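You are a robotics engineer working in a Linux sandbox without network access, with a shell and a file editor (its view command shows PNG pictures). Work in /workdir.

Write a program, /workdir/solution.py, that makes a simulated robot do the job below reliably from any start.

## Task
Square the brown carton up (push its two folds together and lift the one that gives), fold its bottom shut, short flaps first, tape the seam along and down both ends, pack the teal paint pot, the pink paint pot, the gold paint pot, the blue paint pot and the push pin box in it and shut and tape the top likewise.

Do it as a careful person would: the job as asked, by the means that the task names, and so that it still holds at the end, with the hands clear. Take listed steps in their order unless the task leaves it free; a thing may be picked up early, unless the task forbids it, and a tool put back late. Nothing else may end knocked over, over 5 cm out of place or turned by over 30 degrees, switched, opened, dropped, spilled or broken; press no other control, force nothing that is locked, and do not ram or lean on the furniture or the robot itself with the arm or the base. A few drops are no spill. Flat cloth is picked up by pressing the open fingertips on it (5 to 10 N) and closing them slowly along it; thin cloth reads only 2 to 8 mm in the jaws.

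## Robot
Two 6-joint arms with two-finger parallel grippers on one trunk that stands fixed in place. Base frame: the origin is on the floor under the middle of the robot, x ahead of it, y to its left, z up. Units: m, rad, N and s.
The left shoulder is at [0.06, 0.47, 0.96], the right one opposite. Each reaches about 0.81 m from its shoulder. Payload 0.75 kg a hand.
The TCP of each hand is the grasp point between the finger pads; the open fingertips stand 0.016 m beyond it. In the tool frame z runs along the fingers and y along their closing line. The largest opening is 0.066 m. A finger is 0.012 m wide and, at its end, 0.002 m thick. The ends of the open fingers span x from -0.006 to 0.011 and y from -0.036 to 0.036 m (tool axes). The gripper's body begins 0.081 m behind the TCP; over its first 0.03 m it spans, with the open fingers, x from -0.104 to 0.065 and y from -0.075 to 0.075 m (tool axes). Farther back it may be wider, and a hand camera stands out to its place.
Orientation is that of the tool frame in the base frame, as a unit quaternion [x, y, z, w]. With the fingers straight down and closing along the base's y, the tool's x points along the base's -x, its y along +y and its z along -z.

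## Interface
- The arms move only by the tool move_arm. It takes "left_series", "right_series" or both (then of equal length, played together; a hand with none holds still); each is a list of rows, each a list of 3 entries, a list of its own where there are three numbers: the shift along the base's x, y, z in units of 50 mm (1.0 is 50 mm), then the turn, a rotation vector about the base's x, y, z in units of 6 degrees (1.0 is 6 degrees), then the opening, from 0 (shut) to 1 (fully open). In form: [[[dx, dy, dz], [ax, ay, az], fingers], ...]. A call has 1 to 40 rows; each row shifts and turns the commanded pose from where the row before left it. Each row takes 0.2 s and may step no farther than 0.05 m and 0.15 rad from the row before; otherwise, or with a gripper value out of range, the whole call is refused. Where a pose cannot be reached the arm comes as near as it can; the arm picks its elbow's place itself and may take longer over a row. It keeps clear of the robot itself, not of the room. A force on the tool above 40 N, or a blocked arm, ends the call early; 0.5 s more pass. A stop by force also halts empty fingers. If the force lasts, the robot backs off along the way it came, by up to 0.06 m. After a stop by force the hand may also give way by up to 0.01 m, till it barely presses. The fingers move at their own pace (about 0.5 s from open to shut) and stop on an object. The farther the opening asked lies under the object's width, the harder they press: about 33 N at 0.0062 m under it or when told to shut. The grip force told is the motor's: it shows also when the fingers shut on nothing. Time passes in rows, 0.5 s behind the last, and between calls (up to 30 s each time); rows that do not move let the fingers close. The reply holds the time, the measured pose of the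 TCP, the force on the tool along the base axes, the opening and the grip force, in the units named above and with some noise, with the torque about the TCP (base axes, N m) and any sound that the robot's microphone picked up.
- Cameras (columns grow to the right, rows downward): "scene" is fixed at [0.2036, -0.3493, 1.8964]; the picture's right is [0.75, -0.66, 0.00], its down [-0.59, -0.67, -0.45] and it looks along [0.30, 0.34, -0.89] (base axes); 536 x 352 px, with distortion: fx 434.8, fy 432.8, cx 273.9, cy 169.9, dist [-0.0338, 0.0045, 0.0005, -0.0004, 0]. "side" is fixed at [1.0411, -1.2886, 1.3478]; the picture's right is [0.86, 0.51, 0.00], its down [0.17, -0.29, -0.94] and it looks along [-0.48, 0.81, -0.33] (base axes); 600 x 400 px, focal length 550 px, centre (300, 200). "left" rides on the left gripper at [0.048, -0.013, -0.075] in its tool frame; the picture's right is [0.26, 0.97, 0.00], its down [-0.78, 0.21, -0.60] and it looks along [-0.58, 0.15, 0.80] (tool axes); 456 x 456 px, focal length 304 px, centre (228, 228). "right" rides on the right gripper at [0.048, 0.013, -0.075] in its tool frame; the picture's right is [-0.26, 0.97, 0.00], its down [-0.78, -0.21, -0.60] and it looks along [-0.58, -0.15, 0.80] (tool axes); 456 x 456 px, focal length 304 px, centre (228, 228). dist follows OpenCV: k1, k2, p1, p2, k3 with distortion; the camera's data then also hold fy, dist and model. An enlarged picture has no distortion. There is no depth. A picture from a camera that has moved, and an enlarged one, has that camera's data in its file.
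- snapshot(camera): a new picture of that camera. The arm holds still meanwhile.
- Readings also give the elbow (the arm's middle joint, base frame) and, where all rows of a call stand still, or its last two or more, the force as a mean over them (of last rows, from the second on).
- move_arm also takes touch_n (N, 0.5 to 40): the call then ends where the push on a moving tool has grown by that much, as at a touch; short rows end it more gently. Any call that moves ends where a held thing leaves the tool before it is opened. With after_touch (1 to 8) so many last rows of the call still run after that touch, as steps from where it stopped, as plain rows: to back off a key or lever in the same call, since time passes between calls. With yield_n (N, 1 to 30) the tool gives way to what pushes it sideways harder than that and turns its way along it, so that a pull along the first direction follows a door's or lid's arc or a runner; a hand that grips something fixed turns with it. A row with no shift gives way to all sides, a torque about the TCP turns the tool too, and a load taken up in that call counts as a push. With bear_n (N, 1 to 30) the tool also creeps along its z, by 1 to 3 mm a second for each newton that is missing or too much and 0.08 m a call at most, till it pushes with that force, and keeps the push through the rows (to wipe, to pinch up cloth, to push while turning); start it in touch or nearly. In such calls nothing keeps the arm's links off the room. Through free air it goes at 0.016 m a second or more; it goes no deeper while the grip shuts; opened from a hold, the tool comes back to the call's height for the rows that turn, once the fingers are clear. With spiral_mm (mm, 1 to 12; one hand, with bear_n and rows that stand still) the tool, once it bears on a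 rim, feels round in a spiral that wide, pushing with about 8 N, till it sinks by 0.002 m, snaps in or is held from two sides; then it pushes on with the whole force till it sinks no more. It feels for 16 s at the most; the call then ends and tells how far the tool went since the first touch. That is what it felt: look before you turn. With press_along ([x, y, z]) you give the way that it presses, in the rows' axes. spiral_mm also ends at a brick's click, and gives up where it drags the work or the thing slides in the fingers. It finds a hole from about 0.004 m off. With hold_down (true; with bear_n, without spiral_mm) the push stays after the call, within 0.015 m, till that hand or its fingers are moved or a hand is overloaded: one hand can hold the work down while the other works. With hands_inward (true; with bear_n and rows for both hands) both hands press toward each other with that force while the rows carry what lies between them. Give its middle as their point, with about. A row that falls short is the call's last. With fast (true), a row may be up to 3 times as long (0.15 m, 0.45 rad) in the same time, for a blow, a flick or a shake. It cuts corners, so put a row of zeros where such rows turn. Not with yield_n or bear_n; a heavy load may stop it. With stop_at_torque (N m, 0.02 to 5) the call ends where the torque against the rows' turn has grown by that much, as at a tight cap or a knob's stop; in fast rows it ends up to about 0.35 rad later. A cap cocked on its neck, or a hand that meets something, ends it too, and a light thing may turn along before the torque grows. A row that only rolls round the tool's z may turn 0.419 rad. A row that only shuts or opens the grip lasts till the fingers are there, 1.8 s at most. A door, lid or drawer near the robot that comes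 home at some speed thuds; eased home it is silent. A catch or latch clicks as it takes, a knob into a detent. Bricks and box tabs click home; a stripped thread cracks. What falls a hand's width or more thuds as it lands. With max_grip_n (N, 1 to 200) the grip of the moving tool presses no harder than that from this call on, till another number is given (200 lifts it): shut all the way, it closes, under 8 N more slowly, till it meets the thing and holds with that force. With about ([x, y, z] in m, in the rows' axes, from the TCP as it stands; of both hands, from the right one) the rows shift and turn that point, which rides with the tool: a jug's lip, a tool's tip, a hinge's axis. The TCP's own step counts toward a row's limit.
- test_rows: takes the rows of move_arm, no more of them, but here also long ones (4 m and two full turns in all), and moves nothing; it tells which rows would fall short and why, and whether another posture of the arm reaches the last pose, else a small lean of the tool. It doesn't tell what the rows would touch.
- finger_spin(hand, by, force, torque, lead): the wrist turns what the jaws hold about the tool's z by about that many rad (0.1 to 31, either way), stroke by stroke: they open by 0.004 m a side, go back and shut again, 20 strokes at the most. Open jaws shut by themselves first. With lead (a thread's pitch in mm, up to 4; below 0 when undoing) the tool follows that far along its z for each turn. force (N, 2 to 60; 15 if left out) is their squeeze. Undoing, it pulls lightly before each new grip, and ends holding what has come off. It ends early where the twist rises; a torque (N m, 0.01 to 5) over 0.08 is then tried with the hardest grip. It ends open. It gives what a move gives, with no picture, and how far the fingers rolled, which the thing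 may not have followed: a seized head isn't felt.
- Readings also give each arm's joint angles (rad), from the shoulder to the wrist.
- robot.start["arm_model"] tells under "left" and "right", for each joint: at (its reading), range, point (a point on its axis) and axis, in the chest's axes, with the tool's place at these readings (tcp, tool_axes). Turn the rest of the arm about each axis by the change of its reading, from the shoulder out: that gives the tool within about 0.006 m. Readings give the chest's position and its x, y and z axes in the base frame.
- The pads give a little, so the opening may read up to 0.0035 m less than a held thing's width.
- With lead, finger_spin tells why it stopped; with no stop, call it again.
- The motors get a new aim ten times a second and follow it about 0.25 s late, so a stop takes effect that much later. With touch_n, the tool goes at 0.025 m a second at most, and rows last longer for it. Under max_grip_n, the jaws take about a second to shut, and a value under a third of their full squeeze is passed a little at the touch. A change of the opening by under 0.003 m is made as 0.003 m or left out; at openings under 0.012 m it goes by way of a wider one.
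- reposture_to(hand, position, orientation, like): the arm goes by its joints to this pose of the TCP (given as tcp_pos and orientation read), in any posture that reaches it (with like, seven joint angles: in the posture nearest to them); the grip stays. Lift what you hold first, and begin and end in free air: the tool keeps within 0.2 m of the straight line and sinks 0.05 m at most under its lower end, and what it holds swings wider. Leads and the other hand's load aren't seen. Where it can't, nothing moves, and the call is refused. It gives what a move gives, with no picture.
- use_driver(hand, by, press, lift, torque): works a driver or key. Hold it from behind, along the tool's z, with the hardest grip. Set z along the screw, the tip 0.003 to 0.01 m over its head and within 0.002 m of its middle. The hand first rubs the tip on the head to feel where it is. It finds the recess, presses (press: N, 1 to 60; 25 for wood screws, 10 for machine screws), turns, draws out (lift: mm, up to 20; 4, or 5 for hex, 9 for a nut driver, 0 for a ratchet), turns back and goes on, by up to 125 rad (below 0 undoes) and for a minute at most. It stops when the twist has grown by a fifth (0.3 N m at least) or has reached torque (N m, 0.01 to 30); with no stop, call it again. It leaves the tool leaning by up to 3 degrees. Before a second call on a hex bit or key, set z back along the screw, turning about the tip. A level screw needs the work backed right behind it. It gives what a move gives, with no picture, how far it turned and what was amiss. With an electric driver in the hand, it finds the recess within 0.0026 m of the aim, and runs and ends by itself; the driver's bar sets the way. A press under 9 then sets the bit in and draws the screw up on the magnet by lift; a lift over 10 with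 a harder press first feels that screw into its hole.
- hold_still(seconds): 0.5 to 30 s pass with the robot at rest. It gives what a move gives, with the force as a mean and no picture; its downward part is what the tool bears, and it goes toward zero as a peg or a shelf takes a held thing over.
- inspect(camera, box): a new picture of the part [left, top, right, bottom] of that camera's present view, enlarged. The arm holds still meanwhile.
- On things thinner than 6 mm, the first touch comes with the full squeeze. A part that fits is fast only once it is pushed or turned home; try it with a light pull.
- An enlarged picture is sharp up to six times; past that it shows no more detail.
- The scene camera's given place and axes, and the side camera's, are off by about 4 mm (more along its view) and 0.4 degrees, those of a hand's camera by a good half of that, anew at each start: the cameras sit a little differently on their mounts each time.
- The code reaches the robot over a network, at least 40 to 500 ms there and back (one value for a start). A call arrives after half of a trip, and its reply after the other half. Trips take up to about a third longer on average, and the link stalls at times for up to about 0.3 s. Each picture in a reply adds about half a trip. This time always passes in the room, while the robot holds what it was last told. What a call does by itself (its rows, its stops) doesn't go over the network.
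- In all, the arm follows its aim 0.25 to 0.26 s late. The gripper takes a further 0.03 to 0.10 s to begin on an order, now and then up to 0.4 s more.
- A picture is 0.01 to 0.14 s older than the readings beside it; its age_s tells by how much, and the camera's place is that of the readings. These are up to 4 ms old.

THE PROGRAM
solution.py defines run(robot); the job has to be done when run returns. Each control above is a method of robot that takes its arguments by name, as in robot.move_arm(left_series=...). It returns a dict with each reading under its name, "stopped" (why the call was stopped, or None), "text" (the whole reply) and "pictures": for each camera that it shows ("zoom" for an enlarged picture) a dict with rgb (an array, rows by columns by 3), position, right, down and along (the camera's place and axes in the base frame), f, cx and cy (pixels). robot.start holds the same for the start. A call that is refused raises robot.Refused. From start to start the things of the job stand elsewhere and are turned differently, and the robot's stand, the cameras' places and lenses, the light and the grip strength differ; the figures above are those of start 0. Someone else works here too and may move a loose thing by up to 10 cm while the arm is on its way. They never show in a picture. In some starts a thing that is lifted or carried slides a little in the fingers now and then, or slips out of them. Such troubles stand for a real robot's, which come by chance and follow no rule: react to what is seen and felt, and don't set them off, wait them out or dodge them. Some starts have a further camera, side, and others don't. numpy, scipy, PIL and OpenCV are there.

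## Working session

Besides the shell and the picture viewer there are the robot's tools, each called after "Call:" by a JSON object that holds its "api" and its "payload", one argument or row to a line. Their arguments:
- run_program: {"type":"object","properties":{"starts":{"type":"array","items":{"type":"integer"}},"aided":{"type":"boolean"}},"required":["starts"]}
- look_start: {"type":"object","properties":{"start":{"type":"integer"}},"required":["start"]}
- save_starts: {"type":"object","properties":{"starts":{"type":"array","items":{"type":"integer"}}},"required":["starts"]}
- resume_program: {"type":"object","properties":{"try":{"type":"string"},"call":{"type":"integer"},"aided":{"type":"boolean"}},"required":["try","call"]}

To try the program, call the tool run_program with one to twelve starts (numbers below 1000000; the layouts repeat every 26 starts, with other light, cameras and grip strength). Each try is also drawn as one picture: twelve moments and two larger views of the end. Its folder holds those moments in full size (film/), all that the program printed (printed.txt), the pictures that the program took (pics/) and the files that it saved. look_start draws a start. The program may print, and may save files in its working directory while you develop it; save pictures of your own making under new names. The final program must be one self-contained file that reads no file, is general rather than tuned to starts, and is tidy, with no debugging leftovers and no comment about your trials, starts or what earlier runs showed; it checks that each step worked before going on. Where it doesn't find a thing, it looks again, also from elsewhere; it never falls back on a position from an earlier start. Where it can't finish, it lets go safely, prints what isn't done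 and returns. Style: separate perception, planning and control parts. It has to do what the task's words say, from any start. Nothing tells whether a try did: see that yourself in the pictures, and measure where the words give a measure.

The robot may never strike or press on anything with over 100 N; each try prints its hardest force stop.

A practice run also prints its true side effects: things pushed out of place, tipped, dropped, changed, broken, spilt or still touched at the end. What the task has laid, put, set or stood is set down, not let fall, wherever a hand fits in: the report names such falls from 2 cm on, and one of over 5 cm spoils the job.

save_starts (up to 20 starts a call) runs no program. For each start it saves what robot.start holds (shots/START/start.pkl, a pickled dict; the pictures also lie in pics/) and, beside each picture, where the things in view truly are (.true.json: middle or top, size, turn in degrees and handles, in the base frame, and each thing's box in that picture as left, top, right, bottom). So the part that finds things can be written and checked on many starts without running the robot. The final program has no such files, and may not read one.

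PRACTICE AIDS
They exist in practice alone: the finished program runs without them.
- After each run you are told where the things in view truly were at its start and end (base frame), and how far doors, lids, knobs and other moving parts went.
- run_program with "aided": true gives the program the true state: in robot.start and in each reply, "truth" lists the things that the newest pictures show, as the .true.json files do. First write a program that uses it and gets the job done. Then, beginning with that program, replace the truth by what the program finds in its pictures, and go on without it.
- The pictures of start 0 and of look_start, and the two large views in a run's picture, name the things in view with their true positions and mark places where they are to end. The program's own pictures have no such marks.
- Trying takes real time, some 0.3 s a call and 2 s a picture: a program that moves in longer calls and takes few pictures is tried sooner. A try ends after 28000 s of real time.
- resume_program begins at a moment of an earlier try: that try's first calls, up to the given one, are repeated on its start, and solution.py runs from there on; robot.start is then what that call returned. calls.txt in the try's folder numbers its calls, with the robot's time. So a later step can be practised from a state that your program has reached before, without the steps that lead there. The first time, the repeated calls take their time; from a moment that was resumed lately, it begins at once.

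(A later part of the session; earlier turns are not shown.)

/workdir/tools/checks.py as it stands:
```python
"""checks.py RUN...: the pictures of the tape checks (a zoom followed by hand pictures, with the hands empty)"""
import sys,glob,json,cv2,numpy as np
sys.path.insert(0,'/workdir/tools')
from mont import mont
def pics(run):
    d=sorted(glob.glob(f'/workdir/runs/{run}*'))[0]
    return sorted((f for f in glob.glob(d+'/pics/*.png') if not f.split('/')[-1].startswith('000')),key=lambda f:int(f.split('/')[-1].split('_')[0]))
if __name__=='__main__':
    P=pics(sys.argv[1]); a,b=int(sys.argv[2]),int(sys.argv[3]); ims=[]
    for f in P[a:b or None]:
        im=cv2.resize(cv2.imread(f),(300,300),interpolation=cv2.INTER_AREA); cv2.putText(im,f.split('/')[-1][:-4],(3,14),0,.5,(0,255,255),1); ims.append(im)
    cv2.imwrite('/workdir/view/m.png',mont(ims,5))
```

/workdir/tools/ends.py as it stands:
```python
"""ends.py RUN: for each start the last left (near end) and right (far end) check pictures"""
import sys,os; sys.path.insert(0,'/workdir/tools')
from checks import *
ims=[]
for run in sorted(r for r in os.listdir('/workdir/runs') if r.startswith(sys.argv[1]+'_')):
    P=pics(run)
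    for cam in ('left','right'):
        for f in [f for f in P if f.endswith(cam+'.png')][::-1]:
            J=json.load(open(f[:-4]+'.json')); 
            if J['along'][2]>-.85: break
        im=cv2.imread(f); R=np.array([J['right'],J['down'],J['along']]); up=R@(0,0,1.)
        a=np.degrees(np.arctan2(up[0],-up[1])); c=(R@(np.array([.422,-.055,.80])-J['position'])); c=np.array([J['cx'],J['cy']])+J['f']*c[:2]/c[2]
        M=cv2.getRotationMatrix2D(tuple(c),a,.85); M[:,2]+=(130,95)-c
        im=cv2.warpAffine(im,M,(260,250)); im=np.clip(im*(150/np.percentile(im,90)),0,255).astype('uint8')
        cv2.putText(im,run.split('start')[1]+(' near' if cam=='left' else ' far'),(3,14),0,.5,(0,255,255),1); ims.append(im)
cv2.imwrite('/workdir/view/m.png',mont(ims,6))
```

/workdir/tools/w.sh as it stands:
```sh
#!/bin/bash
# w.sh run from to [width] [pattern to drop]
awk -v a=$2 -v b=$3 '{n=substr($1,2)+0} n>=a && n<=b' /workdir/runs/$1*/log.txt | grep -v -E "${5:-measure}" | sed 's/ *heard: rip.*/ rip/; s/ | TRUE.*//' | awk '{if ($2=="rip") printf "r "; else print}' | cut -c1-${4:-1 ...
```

```bash
cd /workdir && cat src/j_job.py
```

```text
# ======================================================================================
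# Control: the steps of the job
# ======================================================================================

RELEASE_OPENING = 0.061
ALL_FLAPS = {(wall, end): 0.06 for wall in WALLS for end in (BOTTOM, TOP)}
BOTTOM_FLAPS = [(wall, BOTTOM) for wall in WALLS]


class Job(Handler):

    def __init__(self, robot):
        super().__init__(robot)
        self.gun_place = self.gun_left = None       # where the gun belongs, and where it was last laid down
        self.gun_seen = self.gun_at_ease = None     # its hold as the hand's camera sees it now, and when not pried
        self.gun_hanging = None                     # its hold before it is tipped for the near end
        self.stiff = False                          # whether tape keeps the carton from shearing
        self.taped = set()                          # its ends that are taped in full

    def make_room(self):
        start = self.carton.wall_frame("front")
        gap = start.gap_to(flat_carton(*FLAT_PLACE, self.world.table).wall_frame("front"))
        swept = [cuboid((-0.105, -0.01, -0.124), (0.255, 0.1, 0.124), frame=start.moved(gap * share)) for share in (0.1, 0.4, 0.7, 1)]
        self.clear_space(WORK_SPACE + swept)

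    def lay_straight(self):
        """Slides the flat carton to where both hands get at its folds."""
        goal = flat_carton(*FLAT_PLACE, self.world.table)

        def slide():
            ways = self.approach(CARTON, lambda: self.plan_both(
                lambda hand: sliding_ways(self.carton, goal, hand), 0, ["table"], [CARTON]), 0)
            self.rig.follow({arm: way[:1] for arm, way in ways.items()})
            self.rig.press({arm: -UP * 6 for arm in ways})
            self.rig.follow({arm: way[1:-1] for arm, way in ways.items()}, 0.008)
            self.rig.press({arm: NO_PUSH for arm in ways})
            self.rig.follow({arm: way[-1:] for arm, way in ways.items()})
            self.world.put(goal)
            self.look_again(CARTON, *self.arms)

        self.persist("laying the carton straight", lambda: self.carton.is_near(goal.pose, 0.02, rad(4)), slide)

    def open_out(self):
        """Pushes the two folds together and lifts the one that gives."""
        slants = itertools.cycle(np.radians((39, 34, 42)))

        def squeeze():
            self.lay_straight()
            slant = next(slants)
            ways = self.approach(CARTON, lambda: self.plan_both(
                lambda hand: [(0, fold_way(self.carton, hand, slant))],
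                FOLD_OPENING, ["table"], [CARTON], EITHER_ROLL[:1]), FOLD_OPENING)
            flat, across = self.carton, self.carton.wall_frame("front").R[:, 0]
            self.rig.follow({arm: way[:1] for arm, way in ways.items()}, 0.012)
            self.rig.follow({arm: way[1:2] for arm, way in ways.items()}, 0.004, pushes={arm: -UP * 2 for arm in ways})
            self.rig.press({self.left: -UP * 7})
            went = level(self.rig.bear({self.right: -across * 5 - UP * 2})[self.right])
            self.rig.press({self.left: across * 9 - UP * 7, self.right: -across * 9 - UP})
            ways[self.right] = [pose.shifted(went) for pose in ways[self.right]]
            for reached, corner in enumerate(SQUARING[1:], 2):
                force = np.interp(corner, (rad(16), rad(42)), (15, 3))
                self.rig.follow({arm: [way[reached]] for arm, way in ways.items()}, 0.005,
                                pushes={self.left: across * force - UP * 7, self.right: -across * force})
                if rad(20) < corner < rad(50) and not -0.016 < self.rig.spread() < 0.007:
                    break
            self.rig.wait(2)
            self.rig.follow({arm: way[reached:0:-1][:5] for arm, way in ways.items()}, pushes={arm: NO_PUSH for arm in ways})
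            self.rig.follow({self.left: [self.left.target.shifted(UP * 0.03 - across * 0.03)],
                             self.right: [self.right.target.shifted(UP * 0.01 + across * 0.05)]})
            self.world.put(flat.changed(corner=rad(32)))
            self.look_again(CARTON, *self.arms, corner=0.15, or_else=[flat])

        self.persist("opening the carton out", lambda: self.carton.corner > rad(22), squeeze, 5)

    def stand_up(self):
        """Lifts the carton by its upper bottom flap and stands it on its open top."""
        def lift():
            self.park(self.left)
            pinch, lifted, over, landing, end, clear = self.approach(CARTON, lambda: {self.right: self.plan(
                self.right, raising_ways(self.carton), RAISE_OPENING, without=[CARTON])}, RAISE_OPENING)[self.right]
            lying = self.carton
            self.rig.follow({self.right: [pinch]})
            self.right.opening = 0
            self.rig.follow({self.right: [pinch, lifted]}, 0.03)
            self.rig.wait(3)
            self.rig.follow({self.right: [over]})
            self.rig.follow({self.right: [landing, end]}, 0.006)
            self.rig.grip({self.right: PINCH_OPENING})
            self.rig.follow({self.right: [clear]})
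            self.world.put(standing_carton(*STAND_PLACE, self.world.table, HUNG_CORNER))
            self.look_again(CARTON, self.right, corner=0.2, flaps=ALL_FLAPS, or_else=[lying])

        self.persist("standing the carton up", lambda: self.carton.pose.R[2, 2] > 0.9, lift)

    def steer(self, walls, place, bends=()):
        """Takes the carton by two opposite upright flaps, bends it to some corner angles and carries it to a place."""
        def plan():
            cartons = carried(self.carton, place, bends)
            return self.plan_both(lambda hand: steering_ways(cartons, wall_for(cartons[-1], walls, hand)),
                                  PINCH_OPENING, without=[CARTON])

        ways = self.approach(CARTON, plan, PINCH_OPENING, corner=0.05, flaps=ALL_FLAPS)
        self.rig.follow({arm: way[:1] for arm, way in ways.items()})
        self.rig.grip({arm: 0 for arm in ways})
        self.rig.follow({arm: way[1:-1] for arm, way in ways.items()}, 0.012, 0.06)
        self.rig.grip({arm: PINCH_OPENING for arm in ways})
        self.rig.follow({arm: way[-1:] for arm, way in ways.items()})
        pinched = [(wall, self.carton.upper_end) for wall in walls]
        self.world.put(carried(self.carton, place, bends)[-1].changed(flaps={flap: 0.6 * self.carton.flaps[flap]
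                                                                             for flap in pinched}))
        self.look_again(CARTON, *self.arms, corner=0.12, flaps={**ALL_FLAPS, **dict.fromkeys(pinched, 0.12)})

    def clamp(self, sides, paths):
        """Clamps the carton by two of some sides, and leads it through the first row of states from `paths()` that suits the hands."""
        def plan():
            for states[:] in paths():
                with contextlib.suppress(NoWay):
                    return self.plan_both(lambda hand: clamping_ways(states, side_for(states, sides, hand)),
                                          FULL_OPENING, without=[CARTON])
            raise NoWay("the hands cannot get at the carton's sides")

        def squeeze(carton, down=0):
            force = 14 if self.world.packed else 10
            return {arm: unit(carton.pose.p - bearing(carton, side_for(states, sides, arm.hand)).p) * force - UP * down
                    for arm in self.arms}

        states = []
        ways = self.approach(CARTON, plan, FULL_OPENING, corner=0.02)
        self.rig.follow({arm: way[:1] for arm, way in ways.items()}, 0.008)
        self.rig.follow({arm: way[1:2] for arm, way in ways.items()}, 0.002, pushes=squeeze(states[0]))
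        for i, carton in enumerate(states[1:], 2):
            self.rig.follow({arm: [way[i]] for arm, way in ways.items()}, 0.01, 0.07, squeeze(carton, 2 * (carton is states[-1])))
            if self.rig.spread() < -0.02:
                raise Trouble("the carton is no longer between the hands")
        self.rig.press({arm: NO_PUSH for arm in ways})
        self.rig.follow({arm: way[-1:] for arm, way in ways.items()})
        self.world.put(states[-1])
        self.look_again(CARTON, *self.arms, corner=0.03, flaps={(wall, self.carton.upper_end): 0.1 for wall in WALLS})

    def bring_to(self, place, within=0.015):
        """Brings the carton to a place (x, y, yaw), unless it is there.

        It is led by its upper long flaps while these stand up, else by its long walls; by its corners only once it cannot shear.
        """
        def there():
            pose = self.carton.pose
            return np.linalg.norm(pose.p[:2] - place[:2]) < within and abs(wrap(2 * (pose.yaw - place[2]))) / 2 < within * 5

        def move():
            if max(self.upper_flaps(LONG_WALLS)) < COVERING:
                self.steer(LONG_WALLS, place)
            elif self.stiff:
                self.clamp(ALL_SIDES, lambda: [slid_to(self.carton, next_stage(self.carton, place))])
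            else:
                self.clamp(LONG_SIDES, lambda: (slid_to(self.carton.slid(0, 0, skew), place)
                                                for skew in np.radians((0, 6, 12, 18, 26))))

        self.persist("moving the carton", there, move, 5)

    def bend_square(self):
        """Bends the standing carton past square, so that it keeps its shape, by a pair of flaps that stand up."""
        def bend():
            walls = SHORT_WALLS if max(self.upper_flaps(SHORT_WALLS)) < rad(45) else LONG_WALLS
            self.steer(walls, FOLD_PLACE, np.radians((151 if self.carton.corner < np.pi / 2 else 70, 90)))

        self.persist("bending the carton square", lambda: abs(self.carton.corner - np.pi / 2) < rad(8), bend)

    def square_up(self):
        self.make_room()
        self.open_out()
        self.stand_up()
        self.bend_square()

    # Folding

    def push_flaps(self, ways, pushes, steps):
        """Drives hands through some steps of their ways, each pushing along its own row of directions."""
        for i in steps:
            lag = self.rig.drive({arm: ways[arm][i] for arm in pushes}, {arm: pushes[arm][i] for arm in pushes}, 12)
            if lag > 0.009:
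                raise Trouble("the flaps jam")

    def let_spring(self, ways, farthest):
        """Takes the hands back along their ways, and sees how far the flaps, which were bent so far, have sprung back."""
        self.rig.press({arm: NO_PUSH for arm in ways})
        count = min(map(len, ways.values())) * 2 // 3
        self.rig.follow({arm: way[::-1][:count] + [way[-count].shifted(UP * 0.07)] for arm, way in ways.items()})
        end = self.carton.upper_end
        self.world.put(self.carton.changed(flaps={(wall, end): sprung_back(angle) for wall, angle in farthest.items()}))
        self.look_again(CARTON, *self.arms, corner=0.03, flaps={(wall, end): 0.25 for wall in WALLS})

    def fold_pair(self, walls, farthest, opening=0):
        """Pushes two opposite upper flaps at once, inward or outward as far as an angle."""
        moving = [(wall, self.carton.upper_end) for wall in walls]
        angles = folding_angles(self.carton, walls, farthest)
        ways = self.approach(CARTON, lambda: self.plan_both(
            lambda hand: folding_ways(self.carton, wall_for(self.carton, walls, hand), angles, opening), opening, walls, moving),
            opening, corner=0.03, flaps={flap: 0.1 for flap in moving})
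        self.rig.follow({arm: way[:1] for arm, way in ways.items()}, 0.012)
        pushes = {arm: folding_pushes(self.carton, wall_for(self.carton, walls, arm.hand), angles, 0.2) for arm in ways}
        self.push_flaps(ways, pushes, range(1, len(angles)))
        self.let_spring(ways, {wall: farthest for wall in walls})

    def press_shut(self, arm, bracing=None):
        """Pushes the long flap on a hand's side shut and holds it. Gives that way. The other hand may brace the carton."""
        wall, other = wall_for(self.carton, LONG_WALLS, arm.hand), self.rig.other(arm)
        flap, angles = (wall, self.carton.upper_end), folding_angles(self.carton, [wall], np.pi / 2)
        way = self.approach(CARTON, lambda: {arm: self.plan(
            arm, folding_ways(self.carton, wall, angles), 0, WALLS,
            [(each, flap[1]) for each in SHORT_WALLS + (wall,)], other.balls)},
            0, flaps={flap: 0.2})[arm]
        self.rig.follow({arm: way[:1]}, 0.012)
        pushes = {arm: folding_pushes(self.carton, wall, angles, 0.6)}
        if bracing is not None:
            pushes[other] = [bracing] * len(way)
        self.push_flaps({arm: way, other: [other.target] * len(way)}, pushes, range(1, len(way)))
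        self.rig.press({**dict.fromkeys(pushes, NO_PUSH), arm: -UP * 12}, 6)
        self.world.put(self.carton.changed(flaps={flap: np.pi / 2}))
        return way

    def fold_long_flaps(self):
        """The left hand rolls one long flap over while the right holds the short ones down, and then shuts the other."""
        end, left, right = self.carton.upper_end, self.left, self.right
        first, second = (wall_for(self.carton, LONG_WALLS, hand) for hand in HANDS)
        moving = [(wall, end) for wall in SHORT_WALLS + (first,)]

        def plan():
            angles = np.linspace(self.carton.flaps[first, end], ROLLED, 7)
            return self.plan_both(lambda hand: rolling_ways(self.carton, first, angles) if hand == "left"
                                  else holding_ways(self.carton, second, len(angles)),
                                  (ROLL_OPENING, FULL_OPENING), SHORT_WALLS, moving)

        ways = self.approach(CARTON, plan, (ROLL_OPENING, FULL_OPENING), corner=0.03, flaps={(wall, end): 0.1 for wall in WALLS})
        self.rig.follow({left: ways[left][:1]}, 0.012)
        self.rig.grip({left: 0})
        self.rig.drive({right: ways[right][0]}, {right: -UP}, 8)
        self.rig.follow({left: ways[left][1:-1]}, 0.006)
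        self.rig.follow({right: ways[right][-1:]}, pushes={right: NO_PUSH})
        self.world.put(self.carton.changed(flaps={**dict.fromkeys(moving, rad(88)), (first, end): ROLLED}))
        shutting = self.press_shut(right, self.carton.wall_frame(first).R[:, 1])
        self.rig.grip({left: ROLL_OPENING / 2})
        self.rig.follow({left: ways[left][-1:]})
        self.world.put(self.carton.changed(flaps={(first, end): sprung_back(ROLLED)}))
        return {right: shutting}

    def fold_shut(self):
        """Folds the upper flaps, the short ones first. Over the packed things these cannot be bent as far.

        While the carton can still shear, the pads start them off: on the slippery backs of the fingers it would collapse.
        """
        def short_flaps():
            self.bend_square()
            self.bring_to(FOLD_PLACE)
            if not self.stiff and min(self.upper_flaps(SHORT_WALLS)) < rad(25):
                self.fold_pair(SHORT_WALLS, rad(60), PINCH_OPENING)
            self.fold_pair(SHORT_WALLS, rad(128 if self.world.packed else 142))

        def long_flaps():
            self.bring_to(WORK_PLACE)
            angles = dict(zip(self.arms, self.upper_flaps(wall_for(self.carton, LONG_WALLS, hand) for hand in HANDS)))
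< truncated lines 263-353 >
...self.rig.follow({arm: [start, above]}, pushes={arm: NO_PUSH})
        along = self.carton.floor.inverse()(self.world[name].pose.p)[0]
        self.world.put(self.world[name].slid(*self.carton.floor.R[:2, 0] * (math.copysign(POT_CORNER, along) - along), 0))
        self.look_inside(arm, name)

    def open_wide(self):
        """Sees to it that the carton stands at its place for packing, with its long flaps bent outward."""
        self.bring_to(PACK_PLACE, 0.03)
        self.persist("bending the long flaps outward", lambda: max(self.upper_flaps(LONG_WALLS)) < rad(-14),
                     lambda: self.fold_pair(LONG_WALLS, rad(-47)))

    def pack(self):
        def put_in():
            self.open_wide()
            self.put_in(name)

        for name in ITEMS:
            self.persist(f"packing the {name}", lambda: self.carton.holds(self.world[name]), put_in, 6)
            self.world.packed.add(name)
            if name in POTS:
                self.persist(f"pushing the {name} into its corner", lambda: abs(self.carton.floor.inverse()(
                    self.world[name].pose.p)[0]) > POT_CORNER - 0.009, lambda: self.nudge(name))

    # Taping

    def take_gun(self):
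        """Grips the gun's handle lightly, so that the gun swings nose down as it is raised, and then firmly."""
        arm = self.right
        way = self.approach(GUN, lambda: {arm: self.plan(
            arm, raising_gun_ways(self.world[GUN]), GUN_OPENING, ["table"], [GUN], rolls=AS_GIVEN)}, GUN_OPENING)[arm]
        lying = self.world[GUN].pose
        if self.gun_place is None or self.gun_left is not None and np.linalg.norm(lying.p - self.gun_left) > 0.025:
            self.gun_place = lying
        self.gun_left = None
        self.rig.follow({arm: [way[0].shifted(UP * 0.009)]}, 0.012)
        for opening in (0.038, 0.03, 0.03):
            self.rig.grip({arm: opening})
            self.rig.touch_down(arm)
            self.rig.grip({arm: 0}, 30)
            if arm.width < DEEP_GRIP:
                break
        if not (fits_in(GUN, arm.width) and arm.width < DEEP_GRIP):
            raise Trouble("the fingers did not shut deep round the gun's handle")
        way = [pose.shifted(UP * (arm.pose.p[2] - way[0].p[2])) for pose in way]
        self.rig.grip({arm: 0}, 10)
        self.rig.follow({arm: way[1:-1]}, 0.012, pushes={arm: UP * 2})
        self.rig.grip({arm: 0})
        arm.take_up(GUN, GUN_HOLD)
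        self.rig.follow({arm: way[-1:]}, 0.012, pushes={arm: NO_PUSH})
        self.gun_seen = self.gun_at_ease = GUN_HOLD
        self.track_gun(0.004)

    def track_gun(self, sliding=0.0007):
        """Follows how the gun rocks and swivels in the fingers, with that hand's camera. Pried open, it may spring back."""
        arm = self.right
        arm.check_hold()
        view, guesses = self.rig.hand_view(arm), [Thing(GUN, arm.pose @ hold) for hold in (self.gun_seen, self.gun_at_ease)]
        gun, fit = best_fit(measure([view], gun, [], gun.slips_in(arm.pose, sliding, 0.06, 0.07)) for gun in guesses)
        if fit.matched > 15:
            seen = arm.pose.inverse() @ gun.pose
            arm.take_up(GUN, seen @ self.gun_seen.inverse() @ arm.hold)
            self.gun_seen = seen
            if arm.width < DEEP_GRIP:
                self.gun_at_ease = seen

    def look_at_gun(self, *views):
        """Measures the held gun from outside, with the scene camera and in some further views, which allows for the arm's errors."""
        arm = self.right
        arm.check_hold()
        views = [view for view in views if view] + [self.rig.scene_view(arm.pose(arm.hold((0.03, 0, 0))), 0.22)]
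        gun, fit = best_fit(measure_held(views, Thing(GUN, arm.pose @ hold), arm.pose, self.around())
                            for hold in (arm.hold, self.gun_at_ease))
        if fit.matched > 18 and fit.share > 0.45:
            arm.take_up(GUN, arm.pose.inverse() @ gun.pose)

    def watch_gun(self, place, shares=(0,)):
        """Keeps up with the gun at a place of the seam. From the near edge on, the scene camera sees it better than the hand's."""
        arm = self.right
        if arm.width > PRIED_GRIP:
            raise Trouble("the gun is being levered out of the fingers")
        if place < Seam.FLAT:
            self.track_gun()
            self.gun_hanging = arm.hold
            return
        arm.check_hold()
        gun = Thing(GUN, arm.pose @ self.gun_hanging)
        gun, fit = measure_pried(self.rig.scene_view(gun.pose((0.03, 0, 0)), 0.22), gun, arm.pose, self.around(), shares)
        if fit.matched > 12:
            arm.take_up(GUN, arm.pose.inverse() @ gun.pose)

    def put_back(self, arm):
        """Sets the gun's nose down where it lay and lets it swing flat."""
        if arm.held != GUN:
            return super().put_back(arm)

        def plan():
            way = best_way(self.room(arm, touching=["table"]).carrying(NO_LOAD), lowering_gun_ways(self.gun_place, arm.hold),
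                           arm.goal, rolls=AS_GIVEN)
            if way is None:
                raise Trouble("the gun cannot be put back")
            return way

        self.look_at_gun()
        self.travel(arm, plan()[0])
        self.look_at_gun()
        way = plan()
        self.travel(arm, way[0])
        self.rig.follow({arm: way[1:2]}, 0.008)
        arm.check_hold()
        arm.unload()
        self.rig.grip({arm: 0}, 10)
        self.rig.follow({arm: way[2:-1]}, 0.012)
        self.rig.grip({arm: GUN_OPENING})
        self.rig.follow({arm: way[-1:]})
        self.world.put(Thing(GUN, self.gun_place))
        self.gun_left = self.look_again(GUN, arm).pose.p

    def gun_balls(self, places):
        """The balls that the right arm and the gun fill at some places of the seam."""
        arm, seam = self.right, Seam(self.carton)
        q = arm.linkage.joints([seam.gun_at(place) @ arm.hold.inverse() for place in places])
        if not attainable(q):
            raise Trouble("the gun cannot be led along the seam")
        middles, radii = arm.linkage.balls(q, arm.width, arm.load)
        return middles.reshape(-1, 3), np.tile(radii, len(q))

    def lead_gun(self, seam, place, off, step, push=NO_PUSH):
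        """Takes the roller to a place. On the near end the hand does not turn after the gun, which would only give way further."""
        arm, gun = self.right, seam.gun_at(place, off)
        axes = gun.R @ arm.hold.R.T if place < Seam.WALL else arm.target.R
        self.rig.follow({arm: [Pose(gun(ROLLER) - axes @ arm.contact, axes)]}, step, pushes={arm: push})

    def hover(self, seam, places):
        """Lifts the roller and leads it by some places, just clear of the carton, while the gun springs back or sinks."""
        for place in (places[0], *places):
            self.lead_gun(seam, place, 0.008 if place < Seam.WALL else 0.012, 0.006)
            self.watch_gun(place)

    def roll_tape(self, seam, start, end, force=ROLLING):
        """Presses the roller on a face of the carton and draws it along, step by step from where it is found to be.

        What the cameras miss of the gun's hold is corrected by where the face lies. On the near end the gun
        may jump in the fingers; the roller is then lifted and set on the seam again.
        """
        arm, pull, aside, place = self.right, 1.0, 0.0, start
        (origin, outward, onward), across = seam.at(start), seam.frame.R[:, 1]
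        self.lead_gun(seam, start, 0, 0.003, -outward * force)
        pressed = arm.pose.p
        for _ in range(int((end - start) / 0.008) + 6):
            self.watch_gun(place, np.linspace(0, 1, 5))
            gone = arm.pose(arm.contact) - origin
            astray = place > Seam.WALL and abs(gone @ across) > 0.007
            if (pressed - arm.pose.p) @ outward > 0.03:
                raise Trouble("the carton gives way under the roller")
            if start + gone @ onward > end - 0.004 and not astray:
                return
            arm.take_up(GUN, arm.hold.shifted(-outward @ arm.pose.R * (gone @ outward)))
            if astray:
                self.lead_gun(seam, place, 0.014, 0.006)
                self.lead_gun(seam, place, 0, 0.003, -outward * force)
                continue
            place = max(place, start + gone @ onward)
            self.lead_gun(seam, min(place + 0.016, end), 0, 0.008, onward * pull + across * aside - outward * force)
            pull = np.clip(pull + 0.4 * arm.missing(onward)[1], 0, 6)
            aside = np.clip(aside + 0.4 * arm.missing(across)[1], -2.5, 2.5)
        raise Trouble("the gun sticks")

    def look_along(self, seam):
        """Measures the hanging gun with the left hand's camera, which looks along the seam."""
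        roll = self.right.pose(self.right.hold((0.07, 0, 0)))
        view = self.glance(self.left, roll, 0.3, 0.15, leaning(seam.frame.R[:, 0], rad(65)), wobble=0.015)
        self.track_gun()
        self.look_at_gun(view)

    @contextlib.contextmanager
    def holding_down(self, way):
        """The left hand holds the carton down. After a mishap the gun is lifted till the tape parts, before that hand lets go."""
        left, right = self.arms
        self.rig.follow({left: way}, 0.008, pushes={left: -UP * 8})
        self.rig.press({left: -UP * HOLD_DOWN})
        self.world.put(self.carton.changed(flaps={(wall, self.carton.upper_end): np.pi / 2 for wall in WALLS}))
        self.glimpse(CARTON, left, corner=0.02)
        try:
            yield Seam(self.carton)
        except Trouble:
            right.take_up(GUN, self.gun_seen)
            self.rig.press({left: -UP * HOLD_DOWN, right: NO_PUSH})
            self.rig.shift(right, UP * 0.12)
            raise
        self.rig.press({left: NO_PUSH})
        self.rig.follow({left: [backed(left.target, 0.04)]})

    def tape_stroke(self):
        """Holds the flaps shut with the left hand and draws the tape up the far end, along the seam and down the near end."""
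        left, right, end = self.left, self.right, self.carton.upper_end
        flaps = [(wall, end) for wall in WALLS]
        seam = Seam(self.carton)
        self.travel(right, seam.gun_at(Seam.START, 0.045).shifted(UP * 0.02) @ right.hold.inverse())
        self.look_along(seam)
        astride = self.approach(CARTON, lambda: {left: self.plan(
            left, astride_ways(Seam(self.carton)), FULL_OPENING, WALLS, flaps, self.gun_balls((Seam.START, -0.12, Seam.CAUGHT)))},
            FULL_OPENING, flaps={(wall, end): 0.1 for wall in LONG_WALLS})[left]
        if min(self.upper_flaps(LONG_WALLS)) < FOLDED - rad(3) or np.linalg.norm(Seam(self.carton).frame.p - seam.frame.p) > 0.015:
            raise Trouble("the carton does not stand ready for taping")
        with self.holding_down(astride) as seam:
            self.hover(seam, [Seam.START - 0.008])
            self.roll_tape(seam, Seam.START, -Seam.WALL - 0.006)
            self.hover(seam, np.linspace(-Seam.WALL, Seam.LANDING, 6))
            self.roll_tape(seam, Seam.LANDING, Seam.CAUGHT)

        self.look_along(seam)
        above, beside = self.plan(left, side_hold_ways(seam), 0, WALLS, flaps,
                                  self.gun_balls((*np.linspace(Seam.CAUGHT, Seam.TIP, 5), Seam.FLAT, Seam.END)))
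        self.travel(left, above, 0)
        with self.holding_down([beside]) as seam:
            self.hover(seam, [Seam.CAUGHT])
            self.roll_tape(seam, Seam.CAUGHT, Seam.TIP)
            self.hover(seam, [*np.linspace(Seam.TIP, Seam.FLAT, 5), Seam.FLAT + Seam.BEND / 2, Seam.DOWN])
            with contextlib.suppress(Trouble):
                self.roll_tape(seam, Seam.DOWN, Seam.END, LAST_ROLLING)
            clear, *parting = seam.parting(right.target, right.target(right.contact))
            self.rig.follow({left: [left.target], right: [clear]}, 0.004, pushes={left: -UP * HOLD_DOWN, right: NO_PUSH})
            self.rig.follow({right: parting}, 0.012)

    def look_at_tape(self, arm):
        """Gives whether a hand's camera shows tape all along its half of the seam, and whether down that end."""
        frame, side = Seam(self.carton).frame, -1 if arm is self.left else 1
        points = frame([(side * x, 0, 0) for x in np.arange(0, 0.1, 0.01)]
                       + [(side * Seam.FLAT, 0, -z) for z in np.arange(0.015, 0.036, 0.004)])
        on_top = frame.p[2] - points[:, 2] < 0.005
        shown = tape_shown(self.rig.scene_view(frame.p, 0.2), points, frame.R[:, 1]) & on_top
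        for seed in range(3):
            view = self.glance(arm, frame((side * 0.09, 0, -0.02)), 0.3, 0.1 + 0.1 * seed,
                               leaning(-side * frame.R[:, 0], rad(50)), seed)
            if view is not None:
                shown |= tape_shown(view, points, frame.R[:, 1])
            if shown.all():
                break
        self.park(arm)
        return shown[on_top].all(), shown[~on_top].all()

    def tape(self):
        """Tapes the upper seam and puts the gun back. If the near end stays bare, it is turned away, where the gun works best."""
        end = self.carton.upper_end

        def attempt():
            self.fold_shut()
            self.bring_to(WORK_PLACE, 0.025)
            self.persist("taking the gun", lambda: self.right.held == GUN, self.take_gun, 4)
            with self.recovering("drawing the tape"):
                self.tape_stroke()
                self.put_back(self.right)
            self.park()
            self.look_again(CARTON, flaps={(wall, end): 0.1 for wall in LONG_WALLS})
            if min(self.upper_flaps(LONG_WALLS)) < rad(80):
                raise Trouble("the tape does not keep the flaps shut")
            (near_half, near_end), (far_half, far_end) = map(self.look_at_tape, self.arms)
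            self.stiff |= bool(near_half and far_half)
            if self.stiff and far_end and not near_end:
                self.bring_to(TURN_PLACE, 0.04)
            if not (near_half and near_end and far_half and far_end):
                raise Trouble("the tape does not lie all along the seam and down both ends")
            self.taped.add(end)

        self.persist("taping the seam", lambda: end in self.taped, attempt, 6)

    def tidy_up(self):
        """Sees to it that the gun lies where it was found, and takes the hands away."""
        def replace():
            self.take_gun()
            self.put_back(self.right)

        self.persist("putting the gun back", lambda: self.world[GUN].is_near(self.gun_place, 0.038, rad(24)), replace)
        self.park()

    def steps(self):
        return [("finding the things", self.survey), ("squaring the carton up", self.square_up),
                ("folding the bottom shut", self.fold_shut), ("taping the bottom", self.tape),
                ("turning the carton over", self.turn_over), ("packing", self.pack),
                ("folding the top shut", self.fold_shut), ("taping the top", self.tape), ("tidying up", self.tidy_up)]
```

```bash
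cd /workdir && python3 tools/ends.py 163
```

```text
(no output)
```

View /workdir/view/m.png

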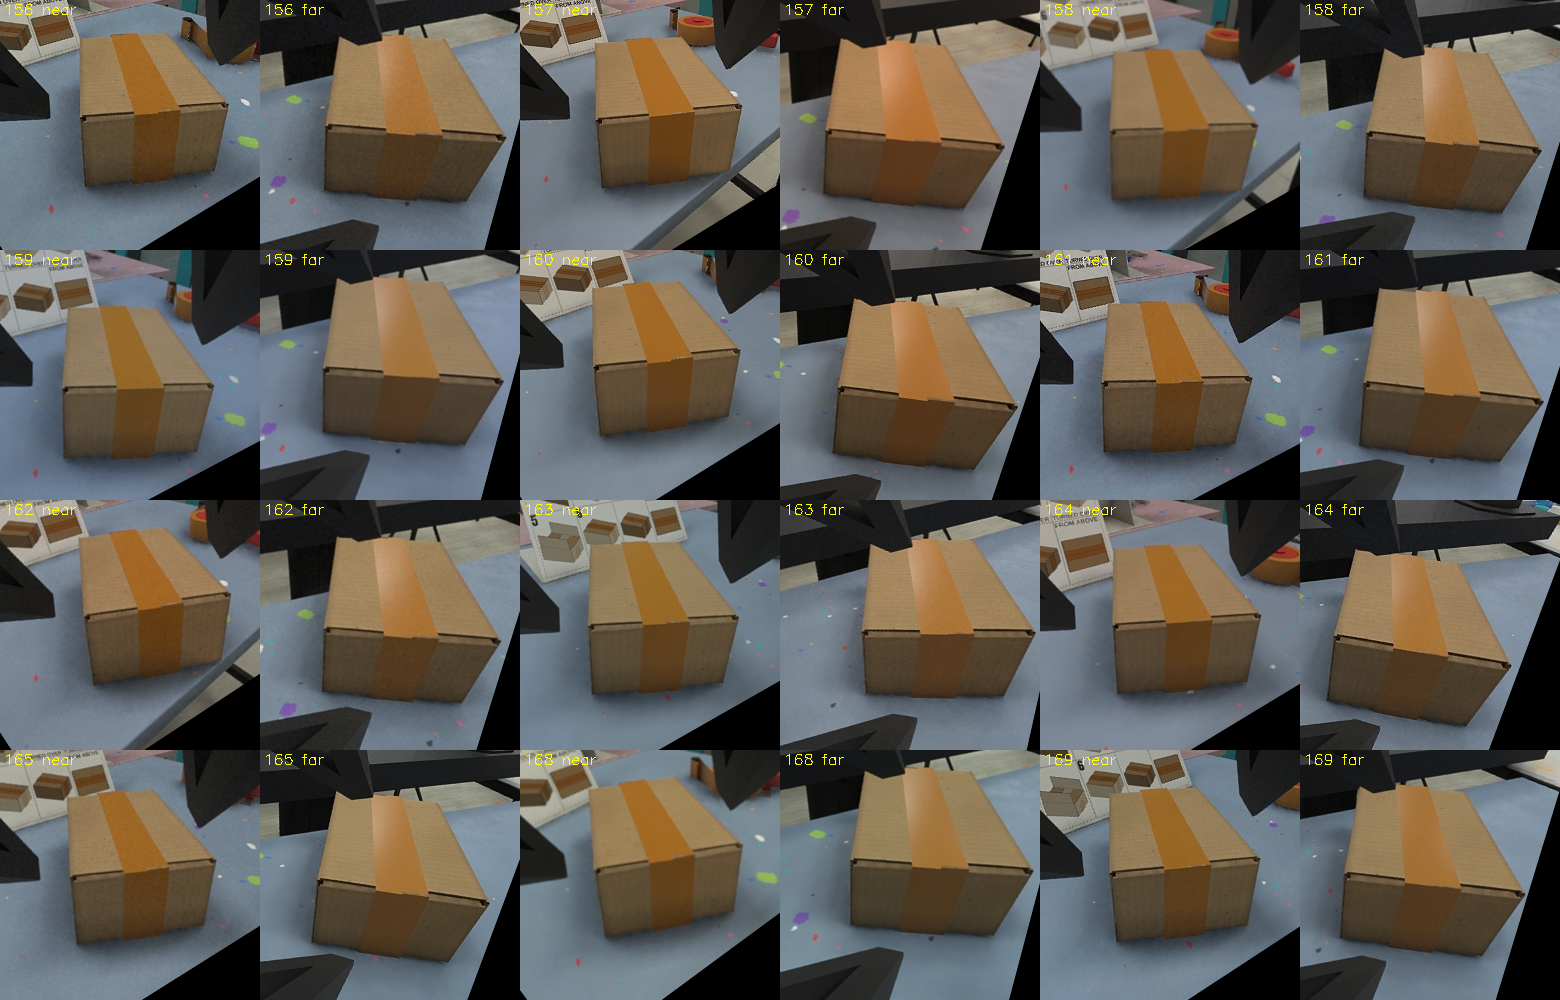

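```bash
cd /workdir && tools/w.sh 163_start161 340 450 150 "measure|snapshot|inspect" | head -90; ls runs/163_start161/ | head -30
```

```text
#341      tape 125 1 13 19 | T 122 -16 18 psi 0 C 424 -54 -29 sw -3.0/0.2 grip 10/15
#343      tape 112 1 17 19 | T 111 -14 21 psi -1 C 424 -54 -29 sw -2.9/-0.3 grip 11/16
#345      tape 101 2 16 19 | T 102 -18 21 psi -1 C 425 -54 -29 sw -2.9/-0.3 grip 10/17
#347      tape 92 1 17 19 | T 92 -19 21 psi -1 C 425 -54 -29 sw -2.8/-0.2 grip 9/16
#349      tape 85 1 16 19 | T 84 -15 20 psi -2 C 425 -54 -29 sw -2.7/-0.3 grip 11/16
#351      tape 86 2 7 19 | T 82 -24 12 psi -1 C 425 -54 -29 sw -4.0/-0.1 grip 10/16
#353      tape 68 1 12 19 | T 64 -26 12 psi -1 C 425 -54 -29 sw -3.9/0.2 grip 8/14
#355      tape 52 -0 12 19 | T 47 -25 13 psi -1 C 425 -54 -29 sw -3.8/0.1 grip 8/14
#362 gun seen None | hold -53.2 -13.4 -20.7 rot 8.2 -38.8 -5.3 EST -51.7 -17.9 -27.2 rot 6.3 -38.5 -2.3 fit 83 98
#369      tape 50 2 22 19 | T 49 -1 22 psi -3 C 424 -55 -29 sw -0.8/0.3 grip 17/15
#371      tape 49 5 22 19 | T 57 3 22 psi -5 C 424 -55 -29 sw -0.1/0.8 grip 18/16
r #373      tape 49 4 12 18 | T 57 2 11 psi -6 C 424 -55 -29 sw -0.8/0.4 grip 19/17
r #375      tape 33 1 13 18 | T 43 -1 12 psi -7 C 424 -55 -29 sw -0.8/0.2 grip 16/15
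r #377      tape 18 -1 12 18 | T 26 -2 12 psi -7 C 424 -55 -29 sw -0.9/-0.3 grip 16/14
r #379      tape 3 -0 12 18 | T 11 -1 12 psi -7 C 424 -55 -29 sw -0.9/-0.1 grip 16/14
r #381      tape -13 -0 11 18 | T -5 -1 11 psi -8 C 424 -55 -29 sw -0.8/-0.1 grip 16/14
r #383      tape -28 2 13 18 | T -19 -1 12 psi -9 C 424 -55 -29 sw -0.5/0.3 grip 16/15
#385      tape -45 0 11 18 | T -38 -1 12 psi -9 C 424 -55 -29 sw -0.7/-0.0 grip 16/14
r #387      tape -61 1 13 18 | T -52 2 11 psi -10 C 424 -55 -29 sw -0.3/0.2 grip 16/14
r #389      tape -76 -1 12 18 | T -68 -1 12 psi -10 C 424 -55 -29 sw -0.8/-0.1 grip 16/14
r #391      tape -94 -1 12 18 | T -85 -2 12 psi -11 C 424 -55 -29 sw -0.8/-0.1 grip 15/13
#393      tape -93 2 21 18 | T -85 2 21 psi -11 C 424 -55 -29 sw -0.0/0.4 grip 17/15
#395      tape -94 1 21 18 | T -85 2 22 psi -11 C 424 -55 -29 sw 0.0/0.3 grip 16/14
#397      tape -99 1 20 18 | T -92 2 23 psi -25 C 424 -55 -29 sw -0.1/0.3 grip 16/14
#399      tape -104 0 20 18 | T -96 0 25 psi -39 C 424 -55 -29 sw -0.3/0.4 grip 16/13
#401      tape -106 1 20 18 | T -99 1 26 psi -53 C 424 -55 -29 sw -0.1/0.2 grip 16/14
#403      tape -109 1 20 18 | T -103 1 27 psi -67 C 424 -55 -29 sw -0.4/0.3 grip 17/14
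#404 gun seen None | hold -53.0 -19.6 -23.6 rot 5.6 -37.3 -0.5 EST -52.2 -18.4 -26.7 rot 6.9 -36.9 0.9 fit 94
#405      tape -122 1 16 18 | T -119 2 20 psi -67 C 424 -55 -29 sw 0.2/0.1 grip 16/14
#406 gun seen None | hold -53.0 -19.7 -24.0 rot 6.0 -37.1 0.2 EST -52.3 -18.3 -26.6 rot 6.6 -36.4 1.1 fit 90
#407      tape -133 1 -11 18 | T -129 3 -6 psi -66 C 424 -55 -29 sw 0.1/-0.3 grip 17/16
#408 gun seen None | hold -53.2 -19.8 -24.2 rot 5.9 -36.8 0.4 EST -52.6 -18.3 -26.5 rot 6.4 -36.3 1.1 fit 96
r #409      tape -119 -0 -14 19 | T -119 1 -15 psi -65 C 424 -55 -29 sw -0.7/-0.6 grip 17/15
#410 gun seen None | hold -53.3 -19.9 -23.1 rot 4.0 -36.2 2.6 EST -53.2 -18.9 -25.5 rot 3.9 -35.6 2.7 fit 101
r #411      tape -120 2 -32 19 | T -120 2 -33 psi -64 C 424 -55 -29 sw -0.6/-1.0 grip 17/17
#412 gun seen None | hold -53.9 -19.8 -23.7 rot 4.5 -36.0 3.3 EST -53.4 -18.6 -25.5 rot 3.6 -35.4 2.9 fit 93
r #413      tape -120 -0 -49 19 | T -120 2 -48 psi -64 C 424 -55 -29 sw -0.6/-1.3 grip 17/16
#414 gun seen None | hold -53.1 -20.3 -22.9 rot 4.3 -36.1 3.3 EST -53.1 -18.6 -24.9 rot 3.4 -35.4 3.2 fit 92
#415      tape -133 2 -46 19 | T -131 3 -44 psi -65 C 424 -55 -29 sw -0.4/-1.0 grip 18/17
#416     heard: snap 
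#418 > put_back right
#419 gun seen None | hold -53.0 -15.9 -24.6 rot 4.9 -35.8 2.7 EST -55.0 -16.8 -27.4 rot 5.4 -35.3 2.9 fit 88 109
#422 gun seen None | hold -59.6 -20.9 -26.8 rot 2.9 -39.7 1.5 EST -51.5 -16.3 -24.2 rot 5.1 -37.6 1.2 fit 64 95
#433    redness 1.9 1.9 1.9 1.9 1.9 1.9 1.9 1.9 1.9 2.0 3.0 3.0 2.8 2.6 2.4 2.1
#435    redness 2.0 1.9 2.0 2.0 1.9 2.0 2.0 1.9 2.0 2.0 1.9 1.9 1.9 1.9 1.9 1.8
#436 tape_holds left (np.True_, np.True_)
#437    redness 1.9 1.9 1.9 1.9 1.9 1.9 1.9 1.6 1.0 1.0 1.3 1.3 1.3 1.3 1.3 1.2
#439    redness 1.7 1.7 1.7 1.7 1.6 1.6 1.7 1.6 1.0 1.0 1.0 0.9 1.0 1.0 1.0 1.0
#441    redness 1.9 1.9 1.9 1.9 1.9 1.9 1.9 1.7 1.0 1.0 1.0 1.0 1.0 1.0 1.0 1.0
#442 tape_holds right (np.False_, np.False_)
#442 trouble with taping the seam: the tape does not lie all along the seam and down both ends
#442 > back_off 
#449 > take_stock 
calls.txt
cp_bottom_287.pkl
cp_btaped_614.pkl
cp_done_1327.pkl
cp_over_642.pkl
cp_packed_870.pkl
cp_square_146.pkl
cp_surveyed_38.pkl
cp_tidy_1327.pkl
cp_top_997.pkl
film
film.png
log.txt
pics
printed.txt
rec.pkl
solution.py
ts_1145.pkl
ts_1147.pkl
ts_1149.pkl
ts_1151.pkl
ts_1153.pkl
ts_1155.pkl
ts_1320.pkl
ts_1322.pkl
ts_1324.pkl
ts_1326.pkl
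ts_433.pkl
ts_435.pkl
ts_437.pkl
```

```bash
cd /workdir && tools/w.sh 163_start162 555 585 170 "XXXX" | head -50; sed -n 1,60p runs/163_start162/printed.txt | cut -c1-200 | head -20
```

```text
#556 > put_in pink paint pot
#567     heard: thud stopped in row 8 (left hand): the held thing left the tool; the commanded pose is now the measured one
#569 trouble with packing the pink paint pot: stopped in row 8 (left hand): the held thing left the tool; the commanded pose is now the measured one
#569 > back_off 
#577 > take_stock 
#585 stock EST corner 88.3 bT=-20 bB=89 fT=-23 fB=90 lB=90 rB=90 front 396.5 -70.2 790.2 yaw -179.7
#585 > put_in pink paint pot
```

```bash
cd /workdir && tools/w.sh 163_start161 288 345 170 "measure|snapshot|inspect" | head -60; echo; tools/w.sh 163_start161 1000 1075 170 "measure|snapshot|inspect" | head -60
```

```text
#290 > take_gun 
#311 gun taken 19.0 | hold -55.9 -16.7 -26.8 rot 12.7 -38.9 -4.4 EST -55.5 -18.5 -19.6 rot -0.1 -41.9 -0.7
#311 > tape_stroke 
#316 gun seen None | hold -52.2 -15.8 -19.8 rot 5.7 -41.2 -2.4 EST -54.5 -17.8 -22.0 rot -0.6 -42.9 -0.6 fit 40 89
#325      tape 129 2 -66 19 | T 127 -14 -61 psi 1 C 425 -54 -29 sw -2.2/-0.1 grip 11/16
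#327      tape 129 1 -67 19 | T 130 -15 -61 psi 1 C 425 -54 -29 sw -2.1/0.0 grip 10/15
#329      tape 107 2 -60 19 | T 122 -14 -58 psi -2 C 425 -54 -29 sw -2.6/-0.3 grip 13/18
#331      tape 117 3 -43 20 | T 123 -19 -40 psi -3 C 425 -54 -29 sw -3.7/0.1 grip 11/17
#333      tape 118 1 -24 20 | T 124 -24 -19 psi -2 C 424 -54 -29 sw -3.6/0.5 grip 8/14
#335      tape 118 1 -2 20 | T 121 -27 3 psi -1 C 424 -54 -29 sw -3.8/0.5 grip 7/13
#337      tape 130 1 3 19 | T 125 -20 8 psi 0 C 424 -54 -29 sw -3.1/0.6 grip 8/13
#339      tape 131 0 -3 19 | T 130 -24 2 psi -0 C 424 -54 -29 sw -4.1/0.0 grip 8/14
#341      tape 125 1 13 19 | T 122 -16 18 psi 0 C 424 -54 -29 sw -3.0/0.2 grip 10/15
#343      tape 112 1 17 19 | T 111 -14 21 psi -1 C 424 -54 -29 sw -2.9/-0.3 grip 11/16
#345      tape 101 2 16 19 | T 102 -18 21 psi -1 C 425 -54 -29 sw -2.9/-0.3 grip 10/17

#1000 > take_gun 
#1020 gun taken 19.0 | hold -57.1 -15.4 -26.3 rot 11.3 -39.4 -4.6 EST -55.0 -18.0 -19.0 rot 0.0 -42.0 0.0
#1020 > tape_stroke 
#1026 gun seen None | hold -51.7 -15.3 -18.4 rot 5.1 -41.5 -2.9 EST -53.5 -17.5 -21.8 rot 0.5 -43.0 -1.4 fit 38 84
#1035      tape 127 0 -65 19 | T -123 11 -61 psi 1 C 424 -50 151 sw -1.1/0.2 grip -10/14
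#1037      tape 124 -3 -66 19 | T -119 13 -62 psi 1 C 424 -50 151 sw -1.3/-0.4 grip -9/13
#1039      tape 110 0 -59 20 | T -119 14 -58 psi -2 C 424 -50 151 sw -1.7/-0.2 grip -10/15
#1041      tape 117 -1 -41 20 | T -120 19 -39 psi -1 C 424 -50 151 sw -1.9/0.0 grip -7/14
#1043      tape 119 0 -25 20 | T -120 19 -23 psi -1 C 424 -50 151 sw -1.8/0.4 grip -7/13
#1045      tape 120 -1 -11 20 | T -121 20 -9 psi -1 C 424 -50 151 sw -1.8/0.2 grip -6/12
#1047      tape 121 -0 -5 20 | T -121 20 -3 psi -1 C 424 -50 151 sw -1.8/0.3 grip -6/12
r #1049      tape 131 -1 3 19 | T -117 19 7 psi 2 C 424 -50 151 sw -2.2/0.3 grip -7/12
#1051      tape 131 -1 3 19 | T -117 19 7 psi 2 C 424 -50 151 sw -2.2/0.3 grip -7/12
#1053      tape 122 -1 10 19 | T -108 18 13 psi 2 C 424 -50 151 sw -2.5/-0.3 grip -8/14
#1055      tape 109 1 17 19 | T -95 18 21 psi 2 C 424 -50 151 sw -2.3/0.1 grip -9/14
#1057      tape 101 1 18 19 | T -86 17 22 psi 2 C 424 -50 151 sw -2.2/0.1 grip -9/15
#1059      tape 91 1 19 19 | T -77 16 22 psi 1 C 424 -50 151 sw -2.1/0.1 grip -10/15
#1061      tape 83 1 18 19 | T -69 17 21 psi 1 C 424 -50 151 sw -2.2/-0.0 grip -9/15
#1063      tape 84 -2 8 19 | T -68 23 12 psi 2 C 424 -50 151 sw -3.3/-0.4 grip -8/14
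#1065      tape 66 -2 12 19 | T -47 24 12 psi 2 C 424 -50 151 sw -3.5/-0.2 grip -7/13
#1067      tape 48 0 12 19 | T -42 21 12 psi -2 C 424 -50 151 sw -2.6/0.2 grip -8/13
#1074 gun seen None | hold -53.0 -13.5 -20.4 rot 8.9 -39.7 -5.7 EST -52.9 -21.6 -26.1 rot 6.4 -39.6 -3.0 fit 81 96
```

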